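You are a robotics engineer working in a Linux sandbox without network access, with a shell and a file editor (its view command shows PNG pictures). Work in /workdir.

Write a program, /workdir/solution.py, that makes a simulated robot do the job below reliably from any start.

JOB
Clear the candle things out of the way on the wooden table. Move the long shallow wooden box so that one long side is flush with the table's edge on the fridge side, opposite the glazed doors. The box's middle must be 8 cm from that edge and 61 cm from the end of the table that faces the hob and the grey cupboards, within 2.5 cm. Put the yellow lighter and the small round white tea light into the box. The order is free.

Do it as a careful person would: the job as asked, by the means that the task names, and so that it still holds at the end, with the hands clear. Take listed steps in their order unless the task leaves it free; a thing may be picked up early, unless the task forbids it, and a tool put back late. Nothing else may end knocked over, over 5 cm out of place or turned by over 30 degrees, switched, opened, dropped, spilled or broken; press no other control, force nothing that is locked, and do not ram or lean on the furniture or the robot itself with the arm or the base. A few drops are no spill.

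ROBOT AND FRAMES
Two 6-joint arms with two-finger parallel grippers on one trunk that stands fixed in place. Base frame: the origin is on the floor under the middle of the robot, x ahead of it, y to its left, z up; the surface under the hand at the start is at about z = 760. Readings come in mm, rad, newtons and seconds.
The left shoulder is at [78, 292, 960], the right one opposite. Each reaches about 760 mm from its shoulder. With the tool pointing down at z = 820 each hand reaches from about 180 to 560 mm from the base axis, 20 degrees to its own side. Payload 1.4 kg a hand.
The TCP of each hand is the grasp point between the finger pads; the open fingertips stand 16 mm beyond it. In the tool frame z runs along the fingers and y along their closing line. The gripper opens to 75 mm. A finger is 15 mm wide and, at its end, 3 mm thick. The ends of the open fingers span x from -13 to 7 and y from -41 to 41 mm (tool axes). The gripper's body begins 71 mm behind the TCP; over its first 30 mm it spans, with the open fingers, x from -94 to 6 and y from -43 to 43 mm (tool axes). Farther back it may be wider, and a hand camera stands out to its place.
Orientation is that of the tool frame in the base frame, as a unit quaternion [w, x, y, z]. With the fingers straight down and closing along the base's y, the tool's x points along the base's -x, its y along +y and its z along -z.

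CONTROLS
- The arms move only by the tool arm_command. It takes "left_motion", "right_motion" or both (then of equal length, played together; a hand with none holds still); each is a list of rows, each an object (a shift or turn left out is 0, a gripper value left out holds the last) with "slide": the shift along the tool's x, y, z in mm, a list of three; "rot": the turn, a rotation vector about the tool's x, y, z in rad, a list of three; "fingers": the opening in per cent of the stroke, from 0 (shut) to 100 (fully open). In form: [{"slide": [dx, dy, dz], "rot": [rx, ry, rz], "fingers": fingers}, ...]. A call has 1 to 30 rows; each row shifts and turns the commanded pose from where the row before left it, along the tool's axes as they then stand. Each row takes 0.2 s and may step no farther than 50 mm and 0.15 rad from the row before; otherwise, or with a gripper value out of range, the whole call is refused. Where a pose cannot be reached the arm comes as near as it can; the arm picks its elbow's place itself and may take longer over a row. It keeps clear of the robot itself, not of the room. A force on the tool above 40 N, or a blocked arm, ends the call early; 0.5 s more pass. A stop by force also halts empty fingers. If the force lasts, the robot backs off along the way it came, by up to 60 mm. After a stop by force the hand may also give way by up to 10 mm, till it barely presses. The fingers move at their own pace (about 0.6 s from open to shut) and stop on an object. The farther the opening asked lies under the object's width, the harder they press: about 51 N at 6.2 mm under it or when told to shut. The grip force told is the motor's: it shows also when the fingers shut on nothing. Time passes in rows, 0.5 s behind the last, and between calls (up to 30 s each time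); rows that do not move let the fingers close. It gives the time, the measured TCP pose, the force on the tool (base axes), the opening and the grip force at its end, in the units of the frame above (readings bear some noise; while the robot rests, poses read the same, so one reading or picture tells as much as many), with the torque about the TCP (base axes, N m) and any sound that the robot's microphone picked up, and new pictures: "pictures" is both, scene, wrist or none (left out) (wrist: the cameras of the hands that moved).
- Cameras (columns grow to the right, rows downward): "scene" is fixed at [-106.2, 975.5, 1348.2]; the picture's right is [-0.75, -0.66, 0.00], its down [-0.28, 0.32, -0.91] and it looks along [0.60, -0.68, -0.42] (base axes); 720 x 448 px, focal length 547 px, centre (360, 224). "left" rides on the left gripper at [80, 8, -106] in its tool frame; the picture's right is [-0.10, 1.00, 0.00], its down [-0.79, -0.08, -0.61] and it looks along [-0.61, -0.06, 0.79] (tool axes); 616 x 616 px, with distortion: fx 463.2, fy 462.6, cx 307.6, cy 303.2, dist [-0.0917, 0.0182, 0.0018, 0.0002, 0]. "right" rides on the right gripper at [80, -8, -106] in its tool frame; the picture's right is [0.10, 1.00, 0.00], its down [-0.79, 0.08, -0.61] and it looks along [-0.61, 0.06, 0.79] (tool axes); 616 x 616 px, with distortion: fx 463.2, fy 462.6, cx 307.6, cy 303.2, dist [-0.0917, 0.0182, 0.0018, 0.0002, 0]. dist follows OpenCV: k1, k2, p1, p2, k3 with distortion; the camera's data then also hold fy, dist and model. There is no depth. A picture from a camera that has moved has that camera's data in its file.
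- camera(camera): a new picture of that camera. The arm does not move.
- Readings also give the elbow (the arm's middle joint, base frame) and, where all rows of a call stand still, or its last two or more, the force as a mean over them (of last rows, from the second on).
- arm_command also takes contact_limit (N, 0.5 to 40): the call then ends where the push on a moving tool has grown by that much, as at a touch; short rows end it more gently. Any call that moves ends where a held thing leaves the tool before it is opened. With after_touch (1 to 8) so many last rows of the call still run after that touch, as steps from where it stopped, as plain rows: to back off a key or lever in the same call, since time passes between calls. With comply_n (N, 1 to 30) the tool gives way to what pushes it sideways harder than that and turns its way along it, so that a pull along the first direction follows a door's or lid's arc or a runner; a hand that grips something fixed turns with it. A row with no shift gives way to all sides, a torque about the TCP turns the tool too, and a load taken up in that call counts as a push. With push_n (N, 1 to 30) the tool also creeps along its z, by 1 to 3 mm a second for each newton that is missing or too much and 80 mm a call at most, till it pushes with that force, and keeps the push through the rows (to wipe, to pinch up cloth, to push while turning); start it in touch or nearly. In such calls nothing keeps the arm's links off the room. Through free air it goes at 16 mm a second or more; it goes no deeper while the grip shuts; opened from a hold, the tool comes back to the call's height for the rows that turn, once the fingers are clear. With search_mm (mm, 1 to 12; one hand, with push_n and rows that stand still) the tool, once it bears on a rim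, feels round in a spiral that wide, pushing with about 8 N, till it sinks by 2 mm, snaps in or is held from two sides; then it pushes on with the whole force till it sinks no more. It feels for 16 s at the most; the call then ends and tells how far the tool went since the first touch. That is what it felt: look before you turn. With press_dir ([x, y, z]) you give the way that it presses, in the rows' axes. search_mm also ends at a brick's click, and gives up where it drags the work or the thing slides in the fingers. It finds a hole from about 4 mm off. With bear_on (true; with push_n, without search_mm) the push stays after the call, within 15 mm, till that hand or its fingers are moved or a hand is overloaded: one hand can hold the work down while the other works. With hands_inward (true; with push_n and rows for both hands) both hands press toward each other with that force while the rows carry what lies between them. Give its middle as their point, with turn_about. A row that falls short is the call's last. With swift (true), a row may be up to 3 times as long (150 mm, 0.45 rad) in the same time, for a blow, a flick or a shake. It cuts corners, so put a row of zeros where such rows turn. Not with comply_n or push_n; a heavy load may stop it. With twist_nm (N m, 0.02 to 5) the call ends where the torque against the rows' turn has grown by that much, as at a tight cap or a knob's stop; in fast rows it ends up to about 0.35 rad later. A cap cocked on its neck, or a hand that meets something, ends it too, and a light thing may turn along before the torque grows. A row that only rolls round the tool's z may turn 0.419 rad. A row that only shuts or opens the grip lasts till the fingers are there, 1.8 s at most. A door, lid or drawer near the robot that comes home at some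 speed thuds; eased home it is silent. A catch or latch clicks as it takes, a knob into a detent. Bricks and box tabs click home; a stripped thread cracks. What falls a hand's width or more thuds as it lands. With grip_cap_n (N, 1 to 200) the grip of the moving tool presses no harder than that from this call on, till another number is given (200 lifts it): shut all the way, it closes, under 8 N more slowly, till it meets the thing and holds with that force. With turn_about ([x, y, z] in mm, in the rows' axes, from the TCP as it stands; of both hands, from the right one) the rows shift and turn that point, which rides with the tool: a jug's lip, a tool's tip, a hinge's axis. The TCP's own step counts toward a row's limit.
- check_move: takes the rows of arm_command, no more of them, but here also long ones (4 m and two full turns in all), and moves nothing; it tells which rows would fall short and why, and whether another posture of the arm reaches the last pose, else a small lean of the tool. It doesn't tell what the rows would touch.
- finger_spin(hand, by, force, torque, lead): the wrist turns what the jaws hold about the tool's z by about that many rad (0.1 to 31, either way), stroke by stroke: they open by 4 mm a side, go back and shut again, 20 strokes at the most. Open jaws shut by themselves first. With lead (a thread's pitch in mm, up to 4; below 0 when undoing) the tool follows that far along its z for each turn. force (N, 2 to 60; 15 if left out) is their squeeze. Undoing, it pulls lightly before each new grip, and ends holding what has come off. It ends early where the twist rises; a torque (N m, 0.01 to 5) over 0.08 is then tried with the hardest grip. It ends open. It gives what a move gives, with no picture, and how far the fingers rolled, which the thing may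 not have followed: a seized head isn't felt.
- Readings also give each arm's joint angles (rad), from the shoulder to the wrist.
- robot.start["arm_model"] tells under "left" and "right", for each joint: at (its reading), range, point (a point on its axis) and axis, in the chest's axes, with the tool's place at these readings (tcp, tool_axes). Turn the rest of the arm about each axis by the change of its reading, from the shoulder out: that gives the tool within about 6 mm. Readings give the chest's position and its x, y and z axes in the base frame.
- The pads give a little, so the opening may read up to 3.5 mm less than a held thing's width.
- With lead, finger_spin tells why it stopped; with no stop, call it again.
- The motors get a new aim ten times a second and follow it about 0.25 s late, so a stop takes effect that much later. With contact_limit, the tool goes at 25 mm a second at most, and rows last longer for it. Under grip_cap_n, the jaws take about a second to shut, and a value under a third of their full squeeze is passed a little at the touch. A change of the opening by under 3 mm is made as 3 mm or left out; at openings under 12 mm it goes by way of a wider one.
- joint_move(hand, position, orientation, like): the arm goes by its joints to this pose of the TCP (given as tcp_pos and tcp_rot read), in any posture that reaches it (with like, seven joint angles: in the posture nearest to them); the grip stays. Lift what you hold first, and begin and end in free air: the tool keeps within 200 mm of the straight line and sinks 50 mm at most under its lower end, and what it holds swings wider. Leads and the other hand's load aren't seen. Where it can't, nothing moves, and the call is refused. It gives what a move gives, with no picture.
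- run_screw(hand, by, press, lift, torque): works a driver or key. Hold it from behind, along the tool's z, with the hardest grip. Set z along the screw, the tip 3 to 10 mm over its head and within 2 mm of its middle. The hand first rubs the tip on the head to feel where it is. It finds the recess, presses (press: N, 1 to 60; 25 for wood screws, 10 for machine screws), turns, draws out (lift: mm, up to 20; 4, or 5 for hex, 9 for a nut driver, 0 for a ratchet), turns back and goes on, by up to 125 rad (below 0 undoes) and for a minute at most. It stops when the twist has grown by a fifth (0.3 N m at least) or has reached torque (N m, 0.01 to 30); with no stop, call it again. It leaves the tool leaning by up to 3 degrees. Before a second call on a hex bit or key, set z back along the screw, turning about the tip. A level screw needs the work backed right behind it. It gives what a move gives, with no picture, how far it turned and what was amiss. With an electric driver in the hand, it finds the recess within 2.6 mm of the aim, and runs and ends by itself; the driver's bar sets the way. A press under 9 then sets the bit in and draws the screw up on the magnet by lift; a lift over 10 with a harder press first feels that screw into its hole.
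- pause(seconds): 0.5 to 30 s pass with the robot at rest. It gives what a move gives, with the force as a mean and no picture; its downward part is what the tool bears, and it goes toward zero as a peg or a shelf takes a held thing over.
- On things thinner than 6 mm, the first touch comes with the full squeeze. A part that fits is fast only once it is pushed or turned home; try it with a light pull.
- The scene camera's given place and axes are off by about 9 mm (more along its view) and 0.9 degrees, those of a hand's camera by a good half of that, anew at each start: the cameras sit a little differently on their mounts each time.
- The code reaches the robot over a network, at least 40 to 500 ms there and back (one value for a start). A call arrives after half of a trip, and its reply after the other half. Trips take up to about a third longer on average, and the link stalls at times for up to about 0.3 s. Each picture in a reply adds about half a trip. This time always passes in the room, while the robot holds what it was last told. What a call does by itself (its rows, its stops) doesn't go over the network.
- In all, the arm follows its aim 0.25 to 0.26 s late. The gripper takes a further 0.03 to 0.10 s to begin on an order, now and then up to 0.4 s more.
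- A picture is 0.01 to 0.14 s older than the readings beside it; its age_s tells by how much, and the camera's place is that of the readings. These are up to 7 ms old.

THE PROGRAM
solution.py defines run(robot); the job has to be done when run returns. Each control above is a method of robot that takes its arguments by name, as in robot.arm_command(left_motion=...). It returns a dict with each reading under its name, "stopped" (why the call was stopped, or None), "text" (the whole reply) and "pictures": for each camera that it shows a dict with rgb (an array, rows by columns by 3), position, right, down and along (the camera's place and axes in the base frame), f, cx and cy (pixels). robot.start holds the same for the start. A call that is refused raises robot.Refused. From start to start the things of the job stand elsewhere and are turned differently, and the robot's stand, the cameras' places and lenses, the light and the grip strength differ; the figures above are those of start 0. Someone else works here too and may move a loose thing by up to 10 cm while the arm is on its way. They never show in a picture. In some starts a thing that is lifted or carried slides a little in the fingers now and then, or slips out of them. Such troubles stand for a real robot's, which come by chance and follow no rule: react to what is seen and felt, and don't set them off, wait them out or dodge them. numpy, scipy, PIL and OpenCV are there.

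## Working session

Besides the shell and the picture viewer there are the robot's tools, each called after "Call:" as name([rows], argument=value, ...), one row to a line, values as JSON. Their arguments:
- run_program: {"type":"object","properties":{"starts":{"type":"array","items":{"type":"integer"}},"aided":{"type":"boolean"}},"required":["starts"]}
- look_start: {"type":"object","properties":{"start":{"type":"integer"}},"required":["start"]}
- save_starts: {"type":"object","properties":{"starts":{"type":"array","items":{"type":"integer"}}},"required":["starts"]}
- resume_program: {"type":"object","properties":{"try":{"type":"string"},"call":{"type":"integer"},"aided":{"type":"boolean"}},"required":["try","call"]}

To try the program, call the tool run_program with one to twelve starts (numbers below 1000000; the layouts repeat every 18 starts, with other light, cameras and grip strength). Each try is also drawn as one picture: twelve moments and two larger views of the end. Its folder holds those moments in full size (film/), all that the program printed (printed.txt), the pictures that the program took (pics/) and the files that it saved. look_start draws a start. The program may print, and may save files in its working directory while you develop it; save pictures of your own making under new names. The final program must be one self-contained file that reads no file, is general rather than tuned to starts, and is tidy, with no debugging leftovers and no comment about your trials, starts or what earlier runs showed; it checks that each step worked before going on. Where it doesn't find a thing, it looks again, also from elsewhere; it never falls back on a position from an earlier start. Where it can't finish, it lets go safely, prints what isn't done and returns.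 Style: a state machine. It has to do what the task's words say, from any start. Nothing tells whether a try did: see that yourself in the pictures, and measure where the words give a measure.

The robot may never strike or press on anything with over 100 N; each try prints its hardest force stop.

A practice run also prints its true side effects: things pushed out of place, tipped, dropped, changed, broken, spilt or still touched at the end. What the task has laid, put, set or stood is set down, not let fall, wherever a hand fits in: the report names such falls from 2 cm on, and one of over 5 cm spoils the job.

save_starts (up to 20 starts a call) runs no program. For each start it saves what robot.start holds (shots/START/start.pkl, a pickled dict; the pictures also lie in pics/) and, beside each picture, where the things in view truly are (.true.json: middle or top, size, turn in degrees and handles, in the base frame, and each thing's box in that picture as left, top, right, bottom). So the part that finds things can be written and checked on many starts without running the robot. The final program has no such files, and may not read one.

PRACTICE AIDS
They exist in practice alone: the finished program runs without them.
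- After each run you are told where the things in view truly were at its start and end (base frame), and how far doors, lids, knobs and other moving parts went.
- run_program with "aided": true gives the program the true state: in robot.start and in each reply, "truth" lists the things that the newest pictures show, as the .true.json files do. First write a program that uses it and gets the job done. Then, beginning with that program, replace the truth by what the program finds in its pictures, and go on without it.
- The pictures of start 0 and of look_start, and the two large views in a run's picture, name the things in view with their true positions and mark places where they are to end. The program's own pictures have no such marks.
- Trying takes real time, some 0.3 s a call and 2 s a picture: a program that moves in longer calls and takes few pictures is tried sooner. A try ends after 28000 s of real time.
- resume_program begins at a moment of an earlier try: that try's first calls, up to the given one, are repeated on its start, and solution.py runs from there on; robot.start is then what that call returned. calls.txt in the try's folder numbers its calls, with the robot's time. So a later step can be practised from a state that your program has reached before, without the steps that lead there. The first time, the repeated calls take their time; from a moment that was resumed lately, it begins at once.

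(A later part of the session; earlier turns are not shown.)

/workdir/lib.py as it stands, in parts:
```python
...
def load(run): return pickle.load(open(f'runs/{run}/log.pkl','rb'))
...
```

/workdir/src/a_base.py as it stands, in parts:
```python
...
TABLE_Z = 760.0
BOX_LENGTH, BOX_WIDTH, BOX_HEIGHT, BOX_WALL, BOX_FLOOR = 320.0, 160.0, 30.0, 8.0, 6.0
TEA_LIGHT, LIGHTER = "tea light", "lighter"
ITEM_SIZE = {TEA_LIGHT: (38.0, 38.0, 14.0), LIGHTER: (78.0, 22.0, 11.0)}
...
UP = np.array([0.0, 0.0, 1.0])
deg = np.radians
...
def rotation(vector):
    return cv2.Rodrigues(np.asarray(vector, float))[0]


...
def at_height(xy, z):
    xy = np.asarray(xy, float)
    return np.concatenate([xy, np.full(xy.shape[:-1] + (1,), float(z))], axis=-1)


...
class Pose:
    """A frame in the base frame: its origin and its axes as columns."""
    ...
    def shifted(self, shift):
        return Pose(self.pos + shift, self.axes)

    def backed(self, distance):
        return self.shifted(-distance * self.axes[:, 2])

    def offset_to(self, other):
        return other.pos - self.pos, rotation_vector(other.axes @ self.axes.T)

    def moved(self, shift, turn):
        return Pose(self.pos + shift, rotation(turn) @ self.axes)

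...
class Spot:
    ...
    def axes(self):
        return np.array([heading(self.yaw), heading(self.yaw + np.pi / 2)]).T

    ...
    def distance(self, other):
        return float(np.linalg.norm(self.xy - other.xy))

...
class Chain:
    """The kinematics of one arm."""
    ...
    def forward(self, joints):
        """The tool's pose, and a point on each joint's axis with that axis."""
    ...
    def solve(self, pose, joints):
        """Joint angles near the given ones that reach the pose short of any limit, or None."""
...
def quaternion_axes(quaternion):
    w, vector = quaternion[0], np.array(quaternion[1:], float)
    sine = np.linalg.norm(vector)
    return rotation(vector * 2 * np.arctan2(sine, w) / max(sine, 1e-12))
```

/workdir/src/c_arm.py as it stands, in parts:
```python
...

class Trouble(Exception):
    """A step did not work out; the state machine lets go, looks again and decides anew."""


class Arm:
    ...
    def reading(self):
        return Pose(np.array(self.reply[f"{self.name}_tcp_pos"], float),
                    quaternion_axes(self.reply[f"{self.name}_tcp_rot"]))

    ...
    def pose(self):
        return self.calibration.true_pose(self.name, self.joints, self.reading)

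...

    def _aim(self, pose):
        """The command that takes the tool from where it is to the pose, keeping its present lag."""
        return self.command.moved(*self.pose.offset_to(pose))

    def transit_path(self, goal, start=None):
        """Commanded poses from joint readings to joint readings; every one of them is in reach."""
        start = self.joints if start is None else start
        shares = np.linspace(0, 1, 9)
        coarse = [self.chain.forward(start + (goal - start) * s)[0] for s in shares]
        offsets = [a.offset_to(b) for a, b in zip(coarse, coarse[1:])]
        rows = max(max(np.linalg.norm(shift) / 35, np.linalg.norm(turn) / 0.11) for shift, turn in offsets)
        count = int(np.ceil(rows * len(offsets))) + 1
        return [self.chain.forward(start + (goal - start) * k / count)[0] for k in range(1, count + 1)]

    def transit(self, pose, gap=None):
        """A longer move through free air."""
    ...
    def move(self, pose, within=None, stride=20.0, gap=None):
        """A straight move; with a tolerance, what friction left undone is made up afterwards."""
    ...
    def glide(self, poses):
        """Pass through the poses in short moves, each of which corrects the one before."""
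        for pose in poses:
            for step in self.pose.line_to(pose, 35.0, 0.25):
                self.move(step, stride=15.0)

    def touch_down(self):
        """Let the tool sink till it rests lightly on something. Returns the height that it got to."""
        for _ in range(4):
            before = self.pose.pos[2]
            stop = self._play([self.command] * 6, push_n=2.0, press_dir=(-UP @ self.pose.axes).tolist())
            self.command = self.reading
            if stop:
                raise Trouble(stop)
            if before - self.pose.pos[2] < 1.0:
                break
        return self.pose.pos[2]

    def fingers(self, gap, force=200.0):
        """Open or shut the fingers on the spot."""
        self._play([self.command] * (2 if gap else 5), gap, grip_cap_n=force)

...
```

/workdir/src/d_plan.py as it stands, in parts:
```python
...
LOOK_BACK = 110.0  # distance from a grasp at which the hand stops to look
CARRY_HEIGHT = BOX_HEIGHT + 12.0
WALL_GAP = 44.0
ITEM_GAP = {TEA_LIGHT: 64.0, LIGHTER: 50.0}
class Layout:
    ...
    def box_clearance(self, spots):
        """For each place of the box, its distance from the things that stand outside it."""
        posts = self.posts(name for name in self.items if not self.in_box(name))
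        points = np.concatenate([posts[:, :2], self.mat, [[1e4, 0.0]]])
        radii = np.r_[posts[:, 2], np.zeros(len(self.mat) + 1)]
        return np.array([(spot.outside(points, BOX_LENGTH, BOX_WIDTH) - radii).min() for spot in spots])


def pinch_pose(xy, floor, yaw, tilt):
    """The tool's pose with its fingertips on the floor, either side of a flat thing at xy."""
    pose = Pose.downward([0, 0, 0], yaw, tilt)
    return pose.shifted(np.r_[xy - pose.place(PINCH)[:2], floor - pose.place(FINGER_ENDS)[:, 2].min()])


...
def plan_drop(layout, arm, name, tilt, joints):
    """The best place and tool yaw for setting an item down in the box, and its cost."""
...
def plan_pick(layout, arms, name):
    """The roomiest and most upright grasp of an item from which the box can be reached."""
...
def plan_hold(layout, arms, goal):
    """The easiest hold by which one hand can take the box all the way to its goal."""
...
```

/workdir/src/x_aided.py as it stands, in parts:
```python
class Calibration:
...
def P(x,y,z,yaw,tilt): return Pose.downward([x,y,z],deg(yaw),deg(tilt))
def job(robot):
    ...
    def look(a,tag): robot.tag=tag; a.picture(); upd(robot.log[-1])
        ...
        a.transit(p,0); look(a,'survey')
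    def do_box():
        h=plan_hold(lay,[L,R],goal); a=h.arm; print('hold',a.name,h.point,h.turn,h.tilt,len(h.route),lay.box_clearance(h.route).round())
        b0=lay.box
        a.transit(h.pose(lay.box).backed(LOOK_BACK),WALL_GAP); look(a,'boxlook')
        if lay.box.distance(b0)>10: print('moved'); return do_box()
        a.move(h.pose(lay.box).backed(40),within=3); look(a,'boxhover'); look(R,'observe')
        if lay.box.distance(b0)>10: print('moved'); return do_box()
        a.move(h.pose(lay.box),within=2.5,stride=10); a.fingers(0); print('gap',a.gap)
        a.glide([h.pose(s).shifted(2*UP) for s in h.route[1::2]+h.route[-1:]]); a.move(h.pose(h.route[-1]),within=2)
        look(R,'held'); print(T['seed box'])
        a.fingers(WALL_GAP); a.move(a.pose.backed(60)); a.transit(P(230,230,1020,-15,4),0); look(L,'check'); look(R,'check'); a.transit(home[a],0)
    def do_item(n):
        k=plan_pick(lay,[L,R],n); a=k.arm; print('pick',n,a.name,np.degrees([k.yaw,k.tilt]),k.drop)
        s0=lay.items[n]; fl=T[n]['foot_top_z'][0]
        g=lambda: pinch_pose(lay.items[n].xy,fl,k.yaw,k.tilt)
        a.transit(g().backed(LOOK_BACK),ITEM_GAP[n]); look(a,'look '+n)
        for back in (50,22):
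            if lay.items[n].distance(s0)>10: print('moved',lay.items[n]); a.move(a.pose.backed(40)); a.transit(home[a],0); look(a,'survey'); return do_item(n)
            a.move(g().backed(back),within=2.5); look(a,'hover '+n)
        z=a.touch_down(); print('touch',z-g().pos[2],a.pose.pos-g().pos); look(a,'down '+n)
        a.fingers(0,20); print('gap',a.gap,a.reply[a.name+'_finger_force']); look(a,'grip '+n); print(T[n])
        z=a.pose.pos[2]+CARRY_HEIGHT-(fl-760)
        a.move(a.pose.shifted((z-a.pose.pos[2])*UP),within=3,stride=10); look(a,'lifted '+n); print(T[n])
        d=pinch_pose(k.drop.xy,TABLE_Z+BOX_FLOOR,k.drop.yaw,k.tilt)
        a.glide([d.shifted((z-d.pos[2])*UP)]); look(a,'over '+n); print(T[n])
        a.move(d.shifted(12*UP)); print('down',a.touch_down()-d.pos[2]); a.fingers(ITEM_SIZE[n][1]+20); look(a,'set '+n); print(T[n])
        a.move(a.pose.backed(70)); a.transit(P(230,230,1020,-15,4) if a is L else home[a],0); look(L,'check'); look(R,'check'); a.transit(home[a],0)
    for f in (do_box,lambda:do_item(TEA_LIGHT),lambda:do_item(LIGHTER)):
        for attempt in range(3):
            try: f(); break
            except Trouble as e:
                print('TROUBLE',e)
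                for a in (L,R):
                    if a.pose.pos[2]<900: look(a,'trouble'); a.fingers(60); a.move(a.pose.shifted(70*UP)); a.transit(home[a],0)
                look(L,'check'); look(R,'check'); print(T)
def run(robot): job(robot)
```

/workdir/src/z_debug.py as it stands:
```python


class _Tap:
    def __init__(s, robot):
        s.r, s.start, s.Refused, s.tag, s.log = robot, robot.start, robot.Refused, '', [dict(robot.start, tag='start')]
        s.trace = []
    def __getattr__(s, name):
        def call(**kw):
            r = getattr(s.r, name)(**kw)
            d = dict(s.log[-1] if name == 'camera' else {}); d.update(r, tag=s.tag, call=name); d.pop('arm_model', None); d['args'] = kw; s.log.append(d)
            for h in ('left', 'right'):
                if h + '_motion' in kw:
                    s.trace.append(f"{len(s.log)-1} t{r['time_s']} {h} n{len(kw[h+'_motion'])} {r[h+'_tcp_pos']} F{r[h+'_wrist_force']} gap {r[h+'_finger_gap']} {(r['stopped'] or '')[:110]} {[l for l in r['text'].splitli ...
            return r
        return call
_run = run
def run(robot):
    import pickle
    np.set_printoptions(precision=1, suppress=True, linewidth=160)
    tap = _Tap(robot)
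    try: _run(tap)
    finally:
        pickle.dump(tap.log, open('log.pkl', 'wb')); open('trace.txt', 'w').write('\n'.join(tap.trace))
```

Call:
run_program(starts=[0], aided=true)

```text
start 0: the program ran to its end; ended at 186 s after 164 calls; force stops 0; side effects: seed box was dropped, not set down; seed box was let fall 20 cm into its place; picture: runs/008_start0/film.png
truly, at the start (base frame, mm): seed box middle [401.0, 207.0, 775.0], turned 0.0 degrees; drop-leaf table top [650.0, 330.0, 760.0], turned 0.0 degrees; lighter middle [564.0, -135.0, 769.0], turned 42.0 degrees; tea light middle [575.0, 22.0, 767.0], turned -84.0 degrees; glass table mat middle [600.0, -123.0, 762.0], turned 0.0 degrees; carved coconut bowl middle [662.0, -52.0, 823.0], turned 0.0 degrees; jade plant middle [690.0, -175.0, 854.0], turned 0.0 degrees
truly, at the end (base frame, mm): seed box middle [369.0, 212.0, 775.0], turned -31.0 degrees; drop-leaf table top [650.0, 330.0, 760.0], turned 0.0 degrees; lighter middle [421.0, 193.0, 772.0], turned 52.0 degrees; tea light middle [263.0, 243.0, 774.0], turned -62.0 degrees; glass table mat middle [600.0, -123.0, 762.0], turned 0.0 degrees
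truly, parts that move: table leaf turns from 0 (shut) to 90 (open) degrees: -0 at the start, -0 to -0 on the way, -0 at the end
rray([417.1, 183.7]), yaw=np.float64(0.9349293336185702))
touch 0.1580757377980717 [-3.5 -6.8  0.2]
gap 21.4 16.4
{'name': 'lighter', 'centre': [565.0, -135.0, 770.0], 'size': [78.0, 22.0, 11.0], 'yaw': 42.0, 'tilt': 0, 'foot_top_z': [764.0, 775.0]}
{'name': 'lighter', 'centre': [567.0, -139.0, 769.0], 'size': [78.0, 22.0, 11.0], 'yaw': 49.0, 'tilt': 0, 'foot_top_z': [764.0, 775.0]}
TROUBLE stopped in row 1 (right hand): the held thing left the tool; the commanded pose is now the measured one
{'seed box': {'name': 'seed box', 'centre': [370.0, 212.0, 775.0], 'size': [320.0, 160.0, 30.0], 'yaw': -31.0, 'tilt': 0, 'foot_top_z': [760.0, 790.0]}, 'drop-leaf table': {'name': 'drop-leaf table', 'top': [650.0, 330.0, 760.0], 'size': [720.0, 600.0], 'yaw': 0.0}, 'lighter': {'name': 'lighter', 'centre': [567.0, -139.0, 769.0], 'size': [78.0, 22.0, 11.0], 'yaw': 49.0, 'tilt': 0, 'foot_top_z': [764.0, 775.0]}, 'tea light': {'name': 'tea light', 'centre': [263.0, 243.0, 774.0], 'size': [38.0, 38.0, 14.0], 'yaw': -62.0, 'tilt': 0, 'foot_top_z': [767.0, 781.0]}, 'glass table mat': {'name': 'glass table mat', 'centre': [600.0, -123.0, 762.0], 'size': [310.0, 235.0, 4.0], 'yaw': 0.0, 'tilt': 0, 'foot_top_z': [760.0, 764.0]}, 'carved coconut bowl': {'name': 'carved coconut bowl', 'centre': [662.0, -52.0, 823.0], 'size': [100.0, 100.0, 118.0], 'yaw': 0.0, 'tilt': 0, 'foot_top_z': [764.0, 882.0]}, 'jade plant': {'name': 'jade plant', 'centre': [690.0, -175.0, 854.0], 'size': [120.0, 120.0, 180.0], 'yaw': 0.0, 'tilt': 0, 'foot_top_z': [764.0, 944.0]}, 'table leaf': {'name': 'table leaf', 'centre': [644.0, -345.0, 427.0], 'handles': [[650.0, -345.0, 120.0]], 'moves':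 'turns', 'axis': [-1.0, 0.0, 0.0], 'pivot': [650.0, -331.0, 736.0], 'now': -0.0, 'shut_open': [0.0, 90.0]}}
pick lighter right [49. 36.] Spot(xy=array([417.1, 183.7]), yaw=np.float64(0.9349293336185702))
touch 1.1168018285384278 [-4.5 -8.   1.1]
gap 21.1 20.2
{'name': 'lighter', 'centre': [569.0, -141.0, 770.0], 'size': [78.0, 22.0, 11.0], 'yaw': 47.0, 'tilt': 4, 'foot_top_z': [764.0, 776.0]}
{'name': 'lighter', 'centre': [571.0, -142.0, 807.0], 'size': [78.0, 22.0, 11.0], 'yaw': 47.0, 'tilt': 4, 'foot_top_z': [800.0, 813.0]}
{'name': 'lighter', 'centre': [418.0, 189.0, 806.0], 'size': [78.0, 22.0, 11.0], 'yaw': 52.0, 'tilt': 2, 'foot_top_z': [800.0, 813.0]}
down 2.116801828538428
{'name': 'lighter', 'centre': [421.0, 193.0, 772.0], 'size': [78.0, 22.0, 11.0], 'yaw': 52.0, 'tilt': 0, 'foot_top_z': [767.0, 778.0]}
```

```bash
cd /workdir && cut -c1-220 runs/008_start0/printed.txt | head -40; cut -c1-200 runs/008_start0/trace.txt | sed -n 8,75p
```

```text
hold left [  0. -76.] 0 0.0 18 [71. 64. 70. 64. 52. 49. 61. 70. 74. 73. 66. 64. 46. 36. 36. 36. 36. 36.]
moved
hold left [ 0. 76.] 0 0.0 21 [33. 47. 60. 42. 33. 41. 47. 38. 32. 45. 58. 66. 67. 63. 64. 46. 36. 36. 36. 36. 36.]
gap 6.9
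{'name': 'seed box', 'centre': [336.0, 92.0, 775.0], 'size': [320.0, 160.0, 30.0], 'yaw': -91.0, 'tilt': 0, 'foot_top_z': [760.0, 790.0]}
pick tea light left [-38.4  27. ] Spot(xy=array([242.1, 247.8]), yaw=np.float64(-0.2799183150442924))
touch 4.173943114288477 [-7.1  5.6  4.2]
gap 36.0 15.9
{'name': 'tea light', 'centre': [577.0, 23.0, 767.0], 'size': [38.0, 38.0, 14.0], 'yaw': -84.0, 'tilt': 0, 'foot_top_z': [760.0, 775.0]}
{'name': 'tea light', 'centre': [580.0, 23.0, 817.0], 'size': [38.0, 38.0, 14.0], 'yaw': -84.0, 'tilt': 2, 'foot_top_z': [809.0, 825.0]}
{'name': 'tea light', 'centre': [261.0, 241.0, 809.0], 'size': [38.0, 38.0, 14.0], 'yaw': -62.0, 'tilt': 1, 'foot_top_z': [801.0, 817.0]}
down 25.273943114288386
{'name': 'tea light', 'centre': [263.0, 243.0, 774.0], 'size': [38.0, 38.0, 14.0], 'yaw': -62.0, 'tilt': 0, 'foot_top_z': [767.0, 781.0]}
pick lighter right [42. 33.] Spot(xy=array([417.1, 183.7]), yaw=np.float64(0.9349293336185702))
touch 0.1580757377980717 [-3.5 -6.8  0.2]
gap 21.4 16.4
{'name': 'lighter', 'centre': [565.0, -135.0, 770.0], 'size': [78.0, 22.0, 11.0], 'yaw': 42.0, 'tilt': 0, 'foot_top_z': [764.0, 775.0]}
{'name': 'lighter', 'centre': [567.0, -139.0, 769.0], 'size': [78.0, 22.0, 11.0], 'yaw': 49.0, 'tilt': 0, 'foot_top_z': [764.0, 775.0]}
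TROUBLE stopped in row 1 (right hand): the held thing left the tool; the commanded pose is now the measured one
{'seed box': {'name': 'seed box', 'centre': [370.0, 212.0, 775.0], 'size': [320.0, 160.0, 30.0], 'yaw': -31.0, 'tilt': 0, 'foot_top_z': [760.0, 790.0]}, 'drop-leaf table': {'name': 'drop-leaf table', 'top': [650.0, 330.0
pick lighter right [49. 36.] Spot(xy=array([417.1, 183.7]), yaw=np.float64(0.9349293336185702))
touch 1.1168018285384278 [-4.5 -8.   1.1]
gap 21.1 20.2
{'name': 'lighter', 'centre': [569.0, -141.0, 770.0], 'size': [78.0, 22.0, 11.0], 'yaw': 47.0, 'tilt': 4, 'foot_top_z': [764.0, 776.0]}
{'name': 'lighter', 'centre': [571.0, -142.0, 807.0], 'size': [78.0, 22.0, 11.0], 'yaw': 47.0, 'tilt': 4, 'foot_top_z': [800.0, 813.0]}
{'name': 'lighter', 'centre': [418.0, 189.0, 806.0], 'size': [78.0, 22.0, 11.0], 'yaw': 52.0, 'tilt': 2, 'foot_top_z': [800.0, 813.0]}
down 2.116801828538428
{'name': 'lighter', 'centre': [421.0, 193.0, 772.0], 'size': [78.0, 22.0, 11.0], 'yaw': 52.0, 'tilt': 0, 'foot_top_z': [767.0, 778.0]}
15 t19.2 left n11 [397.9, 133.1, 900.1] F[-7.6, 4.4, -1.7] gap 44.2  []
17 t20.8 left n4 [403.4, 128.8, 828.9] F[0.2, 1.6, 2.4] gap 44.2  []
18 t21.7 left n1 [399.7, 130.5, 825.9] F[3.8, -0.3, 0.7] gap 44.2  []
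21 t24.0 left n5 [469.3, 219.1, 899.8] F[-7.4, 0.8, -0.9] gap 44.2  []
23 t25.6 left n4 [470.8, 217.7, 829.3] F[-0.4, -0.2, 1.5] gap 44.2  []
26 t27.7 left n5 [471.3, 217.9, 787.9] F[1.9, -0.6, 1.7] gap 44.2  []
27 t29.5 left n5 [471.2, 216.0, 787.0] F[-0.8, 0.7, 2.0] gap 6.9  []
28 t30.6 left n2 [466.8, 223.1, 787.1] F[0.7, -1.8, 0.5] gap 6.9  []
29 t31.8 left n3 [452.3, 241.7, 787.1] F[6.8, -3.4, 0.3] gap 6.9  []
30 t32.8 left n2 [436.6, 259.7, 787.1] F[3.5, -2.5, -0.7] gap 6.9  []
31 t33.9 left n2 [429.1, 263.7, 787.2] F[7.5, 0.6, -0.2] gap 6.9  []
32 t34.9 left n2 [424.8, 258.4, 788.0] F[-0.9, 0.1, -0.3] gap 6.9  []
33 t35.9 left n2 [424.0, 256.4, 787.5] F[2.3, -0.5, 0.4] gap 6.9  []
34 t37.0 left n2 [426.0, 255.3, 786.9] F[3.4, -1.1, -0.4] gap 6.9  []
35 t38.0 left n2 [428.7, 249.2, 787.2] F[10.0, -2.0, -3.2] gap 6.9  []
36 t39.0 left n2 [429.7, 244.8, 787.3] F[6.6, -2.5, -2.4] gap 6.9  []
37 t40.3 left n3 [424.1, 231.9, 787.7] F[5.6, -2.9, -3.8] gap 6.9  []
38 t41.3 left n2 [419.5, 225.2, 787.7] F[5.8, -1.5, -5.4] gap 6.9  []
39 t42.4 left n2 [410.4, 217.7, 787.6] F[5.6, -1.7, -4.1] gap 6.9  []
40 t43.6 left n3 [405.2, 187.0, 789.3] F[-2.2, 1.6, -4.2] gap 6.9  []
41 t44.6 left n2 [406.2, 161.6, 800.9] F[-3.7, 4.5, 0.7] gap 6.6  []
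42 t45.9 left n3 [405.9, 150.6, 800.0] F[-4.6, 6.7, 6.4] gap 6.9  []
43 t47.1 left n3 [406.8, 125.7, 799.3] F[-3.3, 7.3, 7.7] gap 6.9  []
44 t48.5 left n3 [407.9, 90.8, 798.4] F[-6.0, 9.2, 9.5] gap 6.9  []
45 t49.7 left n3 [406.7, 62.5, 797.0] F[-3.0, 7.6, 10.8] gap 6.9  []
46 t50.5 left n1 [406.8, 62.0, 796.4] F[-3.4, 8.6, 14.7] gap 6.6  []
47 t51.4 left n1 [406.6, 61.6, 795.9] F[-0.8, 9.3, 17.4] gap 6.6  []
48 t52.2 left n1 [406.2, 61.0, 795.5] F[-4.1, 11.7, 21.5] gap 6.6  []
49 t53.0 left n1 [406.2, 60.5, 795.1] F[-0.2, 8.6, 24.6] gap 6.6  []
51 t54.5 left n2 [412.4, 33.4, 782.1] F[0.1, 5.4, 18.8] gap 43.6  []
52 t55.9 left n3 [397.6, 22.9, 786.2] F[5.8, -2.9, -1.1] gap 43.6  []
53 t59.3 left n14 [322.5, 245.7, 1051.6] F[13.7, 3.8, 9.9] gap 10.2  []
56 t60.9 left n8 [316.9, 287.7, 1046.6] F[14.9, 8.1, 11.5] gap 7.6  ['left hand out of reach, approached as far as the arm can: row 3 (row 3: joint 4 at its end (1 is at the shoulder); short by 18.0 m
57 t64.3 left n13 [334.1, 11.2, 799.7] F[-5.5, 4.7, 2.0] gap 64.4  []
59 t67.6 left n12 [551.0, 34.0, 822.1] F[-12.8, 5.9, 0.4] gap 64.4  []
60 t68.4 left n1 [554.5, 39.1, 821.0] F[2.3, -1.2, 1.1] gap 64.4  []
62 t69.6 left n2 [559.4, 36.9, 794.6] F[-2.1, 1.3, 1.1] gap 64.4  []
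63 t70.6 left n1 [565.8, 31.3, 798.6] F[2.6, -0.7, -0.1] gap 64.4  []
64 t71.4 left n1 [562.5, 32.5, 793.1] F[5.9, -2.8, 0.4] gap 64.4  []
65 t72.2 left n1 [561.7, 32.9, 792.8] F[-0.5, 1.4, -0.9] gap 64.4  []
67 t74.3 left n6 [563.5, 31.1, 786.0] F[0.8, -0.5, 2.2] gap 64.4  []
68 t76.1 left n6 [562.9, 31.5, 780.9] F[3.9, -1.6, 3.9] gap 64.4  []
69 t77.9 left n6 [562.9, 31.5, 780.7] F[3.6, -0.6, 5.7] gap 64.4  []
71 t81.6 left n5 [563.6, 28.6, 780.1] F[2.3, -0.6, 4.4] gap 36.0  []
73 t83.4 left n5 [555.7, 33.0, 791.5] F[-0.8, -0.1, -3.0] gap 36.0  []
74 t84.8 left n4 [564.2, 29.4, 827.2] F[6.4, -1.5, -1.6] gap 36.0  []
75 t85.7 left n1 [564.2, 28.5, 827.0] F[6.4, -3.5, 0.3] gap 36.0  []
76 t86.5 left n1 [566.0, 27.6, 830.3] F[-5.6, 3.2, -0.9] gap 36.0  []
78 t88.0 left n3 [537.2, 44.4, 819.5] F[11.2, -5.5, -1.0] gap 36.0  []
79 t89.2 left n3 [509.8, 63.6, 827.3] F[6.5, -3.7, -1.1] gap 36.0  []
80 t90.4 left n3 [484.9, 83.3, 829.1] F[5.9, -4.2, -1.0] gap 36.0  []
81 t91.7 left n3 [456.1, 101.9, 827.4] F[7.0, -4.3, -2.2] gap 36.0  []
82 t92.9 left n3 [428.5, 121.0, 826.6] F[3.6, -2.4, -1.0] gap 36.0  []
83 t94.1 left n3 [401.7, 137.0, 826.9] F[1.4, -1.1, -1.1] gap 36.0  []
84 t95.4 left n3 [372.8, 157.3, 825.3] F[3.4, -2.1, 0.1] gap 36.0  []
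85 t96.6 left n3 [346.3, 175.0, 823.8] F[2.9, -1.8, -0.6] gap 36.0  []
86 t97.8 left n3 [320.9, 194.3, 825.2] F[3.0, -1.4, -0.4] gap 36.0  []
87 t99.1 left n3 [292.0, 212.3, 823.8] F[4.1, -3.8, -1.3] gap 36.0  []
88 t100.4 left n3 [262.8, 231.5, 822.2] F[2.4, -1.4, -0.5] gap 36.0  []
89 t101.7 left n3 [245.1, 243.3, 821.6] F[-0.8, -0.7, 0.4] gap 36.0  ["left hand out of reach, approached as far as the arm can: row 3 (row 3: the arm would meet the robot's body; short by 11.0 mm and
91 t102.7 left n2 [244.5, 244.6, 820.5] F[-0.2, -1.3, 1.5] gap 36.0  ["left hand out of reach, approached as far as the arm can: row 1 (row 1: the arm would meet the robot's body; short by 12.0 mm and
92 t104.5 left n6 [243.8, 244.7, 811.4] F[0.2, 0.4, 3.7] gap 36.0  []
93 t105.8 left n6 [243.8, 244.4, 808.0] F[-0.7, 0.9, 2.5] gap 36.0  ["left hand out of reach, approached as far as the arm can: row 3 (row 3: the arm would meet the robot's body; short by 0.0 mm and 0
94 t106.6 left n6 [243.7, 244.6, 807.8] F[-0.3, 0.6, 2.6] gap 36.0  ["left hand out of reach, approached as far as the arm can: row 1 (row 1: the arm would meet the robot's body; short by 0.0 mm and 0
95 t107.9 left n2 [243.3, 244.4, 807.3] F[-0.1, -0.2, 1.4] gap 58.1  []
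97 t108.9 left n4 [242.6, 245.0, 808.7] F[1.7, -0.7, -1.4] gap 58.1  ["left hand out of reach, approached as far as the arm can: row 1 (row 1: the arm would meet the robot's body; short by 14.0 mm and
98 t111.3 left n9 [228.3, 232.7, 1018.6] F[-1.8, 2.0, -3.3] gap 0.0  []
101 t113.4 left n5 [230.4, 331.7, 1023.3] F[3.1, 0.0, 1.7] gap 0.0  []
```

```bash
cd /workdir && cat > lag.py <<'E'
import sys
from lib import *
exec(open('src/a_base.py').read())
np.set_printoptions(precision=1,suppress=True,linewidth=170)
for run in sys.argv[1:]:
    L=load(run); s=L[0]
    chest=Pose(np.array(s["chest position"],float),np.array(s["chest axes"],float).T)
    ch={n:Chain(s['arm_model'][n],chest) for n in('left','right')}
    rd=lambda r,n: Pose(np.array(r[n+'_tcp_pos'],float),quaternion_axes(r[n+'_tcp_rot']))
    cmd={n:rd(s,n) for n in ch}; q={n:np.array(s[n+'_joint angles'])[ch[n].used] for n in ch}
    for k,r in enumerate(L[1:],1):
        for n in ch:
            if n+'_motion' in r.get('args',{}):
                c=cmd[n]
                for row in r['args'][n+'_motion']: c=Pose(c.pos+c.axes@row['slide'],c.axes@rotation(row['rot']))
                if r['stopped'] or 'out of reach' in r['text']: print(k,r['stopped']); c=rd(r,n)
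                cmd[n]=c; qn=np.array(r[n+'_joint angles'])[ch[n].used]
                f=ch[n].forward(qn)[0]; qc=ch[n].solve(f.moved(*rd(r,n).offset_to(c)),qn)
                sh,tu=rd(r,n).offset_to(c)
                if qc is not None and k%3==0: print(k,n[0],sh,np.degrees(tu),'dq',np.degrees(qn-q[n]),'lag',np.degrees(qc-qn))
                q[n]=qn
E
python lag.py 007_start1 | cut -c1-260; python - <<'E'
import sys; sys.path.insert(0,'/workdir')
import os; os.chdir('/workdir')
from lib import *
L=load('007_start1')
prev=None
for k,r in enumerate(L):
    for t in r.get('truth',[]):
        if t['name']=='seed box' and r.get('call')=='camera':
            if prev!=t['centre']: print(k,r['tag'],t['centre'],t['yaw'])
            prev=t['centre']
E
```

```text
3 r [-0.3 -0.6  3.9] [ 0.7 -0.8 -0.1] dq [ 7.6 -3.5 -1.9  3.6  3.1  2.7] lag [ 0.  -1.   0.2 -0.2  0.2  0.2]
9 l [ 3.5 -0.9  2.2] [-0.6 -0.6 -0.3] dq [-17.5   0.6 -13.5  -4.4  -4.7 -31.6] lag [-0.3  0.2 -0.6 -0.4 -0.6 -0.4]
15 l [ 2.5  1.2 -1.8] [ 0.2 -0.2 -0.2] dq [ 14.3  49.7 -28.6 -16.6   0.4  10. ] lag [-0.1  0.4 -0.3 -0.3  0.3 -0.3]
18 l [ 0.8  0.7 -1.8] [ 0.5  0.3 -0.1] dq [ 0.3  0.   1.3 -0.6  0.5  0. ] lag [ 0.1  0.7 -0.6  0.4  0.4 -0. ]
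21 l [-2.1  0.1 -6.3] [ 0.3  0.7 -0. ] dq [-0.2  3.7  1.6 -5.8  0.  -0.1] lag [ 0.1  0.9  0.1 -0.3  0.3  0.1]
24 l [-10.   -2.   -3.5] [-0.6  2.1 -0.8] dq [ 0.2 -3.3  5.7 -3.6  0.3  0. ] lag [ 0.2  0.4  0.6  1.  -0.8 -0.6]
27 l [-6.2 -8.6  3.2] [-2.4  2.3 -1.2] dq [ 1.2  0.5 -0.7  2.4  0.  -7. ] lag [ 0.4  0.3 -1.   2.6 -2.7 -0.9]
30 l [ 1.5 -6.1  4.7] [-1.8 -0.  -0.8] dq [ 1.2  0.3 -0.9  0.3  0.1 -6.1] lag [ 0.1 -0.6 -0.6  0.7 -1.8 -0.7]
33 l [ 0.3 -4.5  6.4] [-1.  -0.3 -1.7] dq [ 1.1 -0.2  1.  -0.5  0.1 -5.2] lag [ 0.4 -1.2  0.1  0.6 -0.9 -1.3]
36 l [ 3.2 -1.7  6.5] [-0.1 -0.3 -0.4] dq [ 5.2  0.1 -1.   0.2  0.7 -2.9] lag [ 0.1 -0.5 -1.   1.1  0.  -0.3]
39 l [ 0.3 -4.2  4.4] [-0.3  0.1  0.8] dq [ 2.7  2.6 -4.4  2.2  0.   2.6] lag [ 0.3  0.  -1.2  1.1 -0.3  1.1]
42 l [ 1.  -7.8  2.3] [-1.3 -0.3  0.7] dq [0.  0.  0.  0.1 0.  0. ] lag [ 0.3  0.  -0.8 -0.2 -0.8  1. ]
48 l [-2.1  2.6  1. ] [0.2 0.4 0.6] dq [-17.8 -57.5  32.5  20.9   1.   56.1] lag [-0.5 -0.2 -0.   0.7  0.1  0.2]
51 l [-0.1  0.3 -0.6] [-0.4 -0.   0.1] dq [-30.7  -2.4   0.4   2.5  -0.2 -10.1] lag [-0.4  0.   0.1 -0.1 -0.4 -0.3]
54 l [ 3.4  0.1 -4.1] [ 0.  -0.4 -0.1] dq [-0.1 11.5 -9.1 -2.4  0.   0. ] lag [-0.1  0.8 -0.5 -0.6  0.1 -0.2]
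57 l [1.5 0.5 6.6] [-0.2 -0.4 -0. ] dq [ 0.  -1.   0.3  0.  -0.1 -0.3] lag [-0.1 -0.6 -0.3  0.4 -0.  -0.1]
60 l [ 0.5  1.  -8.2] [0.  0.4 0.3] dq [-0.1  2.4 -1.9  0.2  0.1  0.1] lag [-0.2  1.  -0.2 -0.5 -0.1  0.2]
62 stopped in row 3 (left hand): the force on the tool changed by as much as was asked; the commanded pose now lies on the row's line, as far along as the tool got
63 stopped in row 2 (left hand): the force on the tool changed by as much as was asked; the commanded pose now lies on the row's line, as far along as the tool got
63 l [0. 0. 0.] [0. 0. 0.] dq [-0.1  0.   0.1 -0.4  0.   0. ] lag [0. 0. 0. 0. 0. 0.]
72 l [ 0.1 -2.7  5. ] [-0.6 -0.8 -0.7] dq [ 0.8 -7.7 12.9 -5.5 -0.4 -0.4] lag [ 0.2 -0.9  0.5 -0.5 -0.3 -0.4]
75 l [ 2.1 -0.2  1.2] [-0.1 -1.  -0.4] dq [ 1.7 -6.   8.3 -2.   0.3  0.6] lag [ 0.  -0.5  0.5 -1.   0.3 -0.5]
78 l [-1.   1.  -1.8] [ 0.4  0.  -0.6] dq [ 0.2  5.4  3.6 -9.5  0.   0. ] lag [ 0.1  0.2  0.3 -0.2  0.1 -0.6]
79 stopped in row 7 (left hand): the force on the tool changed by as much as was asked; the commanded pose now lies on the row's line, as far along as the tool got
80 stopped in row 3 (left hand): the force on the tool changed by as much as was asked; the commanded pose now lies on the row's line, as far along as the tool got
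81 l [ 1.6  2.2 -0.9] [ 0.7 -0.5  0. ] dq [ 0.1 -0.1 -0.2  0.4 -0.8  0.2] lag [-0.   0.2  0.  -0.2  0.8 -0.3]
84 l [ 0.4 -0.3 -0.5] [-0.3 -0.9  0.8] dq [-13.2 -16.1 -27.1  59.9   0.8   5.6] lag [-0.1 -0.8  0.6 -0.8  0.1  0.7]
87 l [-1.6  0.  -0. ] [-0.5 -0.1  0.2] dq [-29.9  -2.5   0.8   0.9   0.   -9.3] lag [-0.5 -0.4  0.3  0.1 -0.5 -0.3]
90 r [ 1.1  3.8 -5.5] [0.1 0.1 0.1] dq [ 2.2 11.5 -3.9 -6.9  0.4  1.5] lag [ 0.4  1.  -0.4 -0.6  0.   0.4]
93 r [-0.8  5.  -5.7] [-0.2  0.4 -0.1] dq [ 0.8  4.2 -2.2 -2.6  0.8  0.7] lag [ 0.7  0.9 -0.4 -0.3  0.5  0.6]
95 stopped in row 10 (right hand): the force on the tool changed by as much as was asked; the commanded pose now lies on the row's line, as far along as the tool got
96 stopped in row 3 (right hand): the force on the tool changed by as much as was asked; the commanded pose now lies on the row's line, as far along as the tool got
96 r [0. 0. 0.] [0. 0. 0.] dq [-0.1  0.   0.  -0.1  0.   0. ] lag [0. 0. 0. 0. 0. 0.]
105 r [3.5 2.3 8.5] [ 0.7 -1.6 -0.2] dq [ 4.1 -2.8  4.3 -2.6  1.5  2.7] lag [ 0.1 -1.2  0.6 -1.2  0.3  0.2]
108 r [1.6 1.5 7.2] [ 1.  -1.1 -0.3] dq [ 4.4 -0.6  0.8 -0.3  1.1  2.2] lag [ 0.  -1.2  0.8 -1.   0.1  0.3]
111 r [1.9 2.1 0.3] [-0.1 -0.4 -0.3] dq [ 4.3  1.  -2.3  0.   1.7  3.1] lag [ 0.1  0.4 -0.7  0.1  0.6  0.1]
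114 r [ -6.6  -9.4 -17.4] [-2.2  1.2 -0.2] dq [ 0.1  2.7  1.1 -5.8  0.1  0. ] lag [ 0.1  1.5  1.  -0.   0.5  0. ]
117 r [-23.8 -25.2 -39.8] [-6.1  5.1  0.8] dq [-0.5  0.   0.1 -0.1  0.4  0.1] lag [ 0.3  3.5  1.6  2.8 -0.7 -0.2]
120 r [-0.2 -0.1 -1.5] [ 0.7 -0.8  0.2] dq [-29.9 -35.2 -18.2  74.   -2.8 -18.5] lag [-0.2 -1.   1.2 -1.2 -0.4 -0.3]
123 r [-0.7 -0.1 -2.4] [ 0.6 -0.6  0.1] dq [ 0.   0.  -0.2  0.   0.  -0.1] lag [-0.2 -1.   1.4 -1.2 -0.4 -0.2]
2 survey [438.0, 183.0, 775.0] 0.0
45 held [328.0, 61.0, 775.0] -91.0
77 over tea light [349.0, 150.0, 775.0] -91.0
121 check [347.0, 148.0, 775.0] -91.0
```

```bash
cd /workdir && python - <<'E'
s=open('src/c_arm.py').read()
a=s.index('    def _aim'); b=s.index('    def transit_path')
s=s[:a]+'''    def _aim(self, pose):
        """The command for a pose. It keeps the tool's present lag, as far as friction explains it."""
        shift, turn = self.reading.offset_to(self.command)
        lag = np.clip(shift, -MAX_LAG, MAX_LAG), np.clip(turn, -MAX_TURN_LAG, MAX_TURN_LAG)
        return self.reading.moved(*self.pose.offset_to(pose)).moved(*lag)

'''+s[b:]
a=s.index('    def touch_down'); b=s.index('    def fingers')
s=s[:a]+'''    def touch_down(self, pose):
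        """Sink onto the pose's spot till the tool bears on something. Returns how much higher that is."""
        for _ in range(12):
            before = self.pose.pos[2]
            self.move(Pose(at_height(pose.pos[:2], before - 6), pose.axes))
            if before - self.pose.pos[2] < 1.5 and self.reading.pos[2] - self.command.pos[2] > MAX_LAG:
                break
        return self.pose.pos[2] - pose.pos[2]

'''+s[b:]
s=s.replace('''class Trouble(''','''MAX_LAG, MAX_TURN_LAG = 13.0, deg(3.5)  # the soft joints press with about half a newton per mm


class Trouble(''')
open('src/c_arm.py','w').write(s)
s=open('src/x_aided.py').read()
a=s.index('    def do_box'); 
s=s[:a]+'''    def do_box():
        h=plan_hold(lay,[L,R],goal); a=h.arm; print('hold',a.name,h.point,h.turn,h.tilt,len(h.route),lay.box_clearance(h.route).min().round())
        b0=lay.box
        a.transit(h.pose(lay.box).backed(LOOK_BACK),WALL_GAP); look(a,'boxlook')
        if lay.box.distance(b0)>10: print('moved'); return do_box()
        a.move(h.pose(lay.box).backed(40),within=3); look(a,'boxhover'); look(R,'observe')
        if lay.box.distance(b0)>10: print('moved'); return do_box()
        a.move(h.pose(lay.box),within=2.5,stride=10); a.fingers(0); print('gap',a.gap)
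        a.glide([h.pose(s) for s in h.route[1::2]+h.route[-1:]]); a.move(h.pose(h.route[-1]),within=3)
        look(R,'held'); look(a,'held'); print(tr('seed box'))
        a.fingers(WALL_GAP); a.move(a.pose.backed(70),within=10); a.transit(home[L],0); look(L,'check'); look(R,'check'); a.transit(home[a],0)
    def tr(n): return (T[n]['centre'],T[n]['yaw'],T[n]['tilt'])
    def do_item(n):
        k=plan_pick(lay,[L,R],n); a=k.arm; print('pick',n,a.name,np.degrees([k.yaw,k.tilt])); o=R if a is L else L
        s0=lay.items[n]; fl=T[n]['foot_top_z'][0]
        g=lambda: pinch_pose(lay.items[n].xy,fl,k.yaw,k.tilt)
        a.transit(g().backed(LOOK_BACK),ITEM_GAP[n]); look(a,'look '+n)
        for back in (50,15):
            if lay.items[n].distance(s0)>10: print('moved',tr(n)); a.move(a.pose.backed(40)); a.transit(home[a],0); look(a,'survey'); return do_item(n)
            a.move(g().backed(back),within=2.5); look(a,'hover '+n)
        z=a.touch_down(g()); print('touch',a.pose.pos-g().pos); look(a,'down '+n)
        a.fingers(0,20); print('gap',a.gap,a.reply[a.name+'_finger_force']); look(a,'grip '+n)
        z=a.pose.pos[2]+CARRY_HEIGHT-(fl-760)
        a.move(a.pose.shifted((z-a.pose.pos[2])*UP),within=3,stride=10); look(a,'lifted '+n); print(tr(n))
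        for _ in range(2):
            b0=lay.box; drop,_=plan_drop(lay,a,n,k.tilt,a.joints)
            d=pinch_pose(drop.xy,TABLE_Z+BOX_FLOOR,drop.yaw,k.tilt)
            a.glide([d.shifted((z-d.pos[2])*UP)]); look(a,'over '+n); look(o,'watch '+n)
            if lay.box.distance(b0)<10: break
            print('box moved',tr('seed box'))
        a.move(d.shifted(12*UP)); print('down',round(a.touch_down(d),1)); a.fingers(ITEM_SIZE[n][1]+20); look(a,'set '+n); print(tr(n))
        a.move(a.pose.backed(70),within=10); a.transit(home[a],0); look(L,'check'); look(R,'check')
    home[L]=P(250,goal.xy[1]+250,1040,-35,6); L.transit(home[L],0); look(L,'survey')
    for f in (do_box,lambda:do_item(TEA_LIGHT),lambda:do_item(LIGHTER)):
        for attempt in range(3):
            try: f(); break
            except Trouble as e:
                print('TROUBLE',e)
                for a in (L,R):
                    if a.pose.pos[2]<900: look(a,'trouble'); a.fingers(60); a.move(a.pose.shifted(70*UP),within=10); a.transit(home[a],0)
                look(L,'check'); look(R,'check')
def run(robot): job(robot)
'''
open('src/x_aided.py','w').write(s)
s=open('src/z_debug.py').read()
s=s.replace("[l for l in r['text'].splitlines() if 'reach' in l or 'sound' in l]","[l[:150] for l in r['text'].splitlines() if 'reach' in l or 'sound' in l]")
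open('src/z_debug.py','w').write(s)
E
cat src/a_base.py src/c_arm.py src/d_plan.py src/x_aided.py src/z_debug.py > solution.py
```

```text
(no output)
```

Call:
run_program(starts=[2,3,4,5], aided=true)

```text
start 2: the program ran to its end; ended at 172 s after 142 calls; force stops 0; side effects: none; picture: runs/009_start2/film.png
truly, at the start (base frame, mm): seed box middle [377.0, 168.0, 775.0], turned 0.0 degrees; drop-leaf table top [650.0, 330.0, 760.0], turned 0.0 degrees; lighter middle [564.0, -135.0, 769.0], turned 42.0 degrees; tea light middle [585.0, 59.0, 767.0], turned -115.0 degrees; glass table mat middle [600.0, -123.0, 762.0], turned 0.0 degrees; carved coconut bowl middle [662.0, -52.0, 823.0], turned 0.0 degrees; jade plant middle [690.0, -175.0, 854.0], turned 0.0 degrees
truly, at the end (base frame, mm): seed box middle [336.0, 55.0, 775.0], turned -95.0 degrees; drop-leaf table top [650.0, 330.0, 760.0], turned 0.0 degrees; lighter middle [339.0, -6.0, 772.0], turned 50.0 degrees; tea light middle [346.0, 110.0, 774.0], turned -93.0 degrees; glass table mat middle [600.0, -123.0, 762.0], turned 0.0 degrees
truly, parts that move: table leaf turns from 0 (shut) to 90 (open) degrees: -0 at the start, -0 to -0 on the way, -0 at the end
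hold left [  0. -76.] 0 0.0 21 36.0
gap 6.8
([336.0, 57.0, 775.0], -95.0, 0)
pick tea light left [-34.7  24. ]
moved ([636.0, 37.0, 767.0], -114.0, 0)
pick tea light left [-54.5  42. ]
touch [-0.2  1.2  4.9]
gap 36.7 16.4
([639.0, 37.0, 807.0], -114.0, 0)
down 4.0
([346.0, 110.0, 774.0], -93.0, 0)
pick lighter right [42. 33.]
touch [3.  1.5 6.7]
gap 21.3 20.1
([567.0, -136.0, 807.0], 44.0, 3)
down 6.7
([339.0, -6.0, 772.0], 50.0, 0)

start 3: the program ran to its end; ended at 158 s after 144 calls; force stops 0; side effects: none; picture: runs/009_start3/film.png
truly, at the start (base frame, mm): seed box middle [433.0, 127.0, 775.0], turned 0.0 degrees; drop-leaf table top [650.0, 280.0, 760.0], turned 0.0 degrees; lighter middle [564.0, -185.0, 769.0], turned 42.0 degrees; tea light middle [502.0, -17.0, 767.0], turned -174.0 degrees; glass table mat middle [600.0, -173.0, 762.0], turned 0.0 degrees; carved coconut bowl middle [662.0, -102.0, 823.0], turned 0.0 degrees; jade plant middle [690.0, -225.0, 854.0], turned 0.0 degrees
truly, at the end (base frame, mm): seed box middle [339.0, 4.0, 775.0], turned -93.0 degrees; drop-leaf table top [650.0, 280.0, 760.0], turned 0.0 degrees; lighter middle [343.0, 57.0, 772.0], turned 55.0 degrees; tea light middle [338.0, -53.0, 774.0], turned -164.0 degrees; glass table mat middle [600.0, -173.0, 762.0], turned 0.0 degrees
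truly, parts that move: table leaf turns from 0 (shut) to 90 (open) degrees: -0 at the start, -0 to -0 on the way, -0 at the end
hold left [  0. -76.] 0 0.0 21 25.0
moved
hold left [  0. -76.] 0 0.0 18 33.0
gap 6.7
([339.0, 4.0, 779.0], -93.0, 2)
pick tea light right [32.6 12. ]
touch [ 0.1 -0.7  2.2]
gap 36.3 16.4
([503.0, -18.0, 809.0], -174.0, 1)
down 2.8
([338.0, -53.0, 774.0], -164.0, 0)
pick lighter right [42. 33.]
touch [2.9 1.  1.9]
gap 21.1 16.0
([565.0, -186.0, 806.0], 45.0, 1)
down 5.7
([344.0, 57.0, 772.0], 55.0, 0)

start 4: the program ran to its end; ended at 142 s after 142 calls; force stops 0; side effects: none; picture: runs/009_start4/film.png
truly, at the start (base frame, mm): seed box middle [518.0, 260.0, 775.0], turned 0.0 degrees; drop-leaf table top [650.0, 330.0, 760.0], turned 0.0 degrees; lighter middle [564.0, -135.0, 769.0], turned 42.0 degrees; tea light middle [608.0, 100.0, 767.0], turned -126.0 degrees; glass table mat middle [600.0, -123.0, 762.0], turned 0.0 degrees; carved coconut bowl middle [662.0, -52.0, 823.0], turned 0.0 degrees
truly, at the end (base frame, mm): seed box middle [330.0, 63.0, 775.0], turned -90.0 degrees; drop-leaf table top [650.0, 330.0, 760.0], turned 0.0 degrees; lighter middle [335.0, -4.0, 772.0], turned 49.0 degrees; tea light middle [330.0, 123.0, 774.0], turned -137.0 degrees; glass table mat middle [600.0, -123.0, 762.0], turned 0.0 degrees
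truly, parts that move: table leaf turns from 0 (shut) to 90 (open) degrees: -0 at the start, -0 to -0 on the way, -0 at the end
hold left [-45.  76.] 0 0.0 21 30.0
moved
hold left [-90.  76.] 0 0.0 24 36.0
gap 6.8
([330.0, 63.0, 777.0], -90.0, 2)
pick tea light left [-20.1  24. ]
touch [0.8 0.5 5.3]
gap 36.4 16.7
([613.0, 107.0, 814.0], -123.0, 1)
down 4.2
([330.0, 123.0, 774.0], -137.0, 0)
pick lighter right [42. 33.]
touch [3.1 0.5 6.8]
gap 21.4 16.5
([567.0, -138.0, 805.0], 42.0, 0)
down 8.3
([335.0, -4.0, 772.0], 49.0, 0)

start 5: the program ran to its end; ended at 151 s after 147 calls; force stops 0; side effects: none; picture: runs/009_start5/film.png
truly, at the start (base frame, mm): seed box middle [485.0, 237.0, 775.0], turned 0.0 degrees; drop-leaf table top [650.0, 280.0, 760.0], turned 0.0 degrees; lighter middle [564.0, -185.0, 769.0], turned 42.0 degrees; tea light middle [558.0, 47.0, 767.0], turned 77.0 degrees; glass table mat middle [600.0, -173.0, 762.0], turned 0.0 degrees; carved coconut bowl middle [662.0, -102.0, 823.0], turned 0.0 degrees
truly, at the end (base frame, mm): seed box middle [328.0, 17.0, 775.0], turned -87.0 degrees; drop-leaf table top [650.0, 280.0, 760.0], turned 0.0 degrees; lighter middle [330.0, -29.0, 772.0], turned 45.0 degrees; tea light middle [324.0, 78.0, 774.0], turned 62.0 degrees; glass table mat middle [600.0, -173.0, 762.0], turned 0.0 degrees
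truly, parts that move: table leaf turns from 0 (shut) to 90 (open) degrees: -0 at the start, -0 to -0 on the way, -0 at the end
hold left [  0. -76.] 0 0.0 21 33.0
gap 6.6
([328.0, 17.0, 775.0], -87.0, 0)
pick tea light left [-26.9  18. ]
touch [ 0.6 -0.5  1.4]
gap 36.3 17.1
([560.0, 50.0, 808.0], 76.0, 0)
down 1.7
([324.0, 78.0, 774.0], 62.0, 0)
pick lighter right [42. 33.]
touch [ 1.3 -0.  -6.2]
gap 21.4 17.6
([563.0, -185.0, 806.0], 43.0, 0)
down -6.4
([330.0, -29.0, 772.0], 45.0, 0)
```

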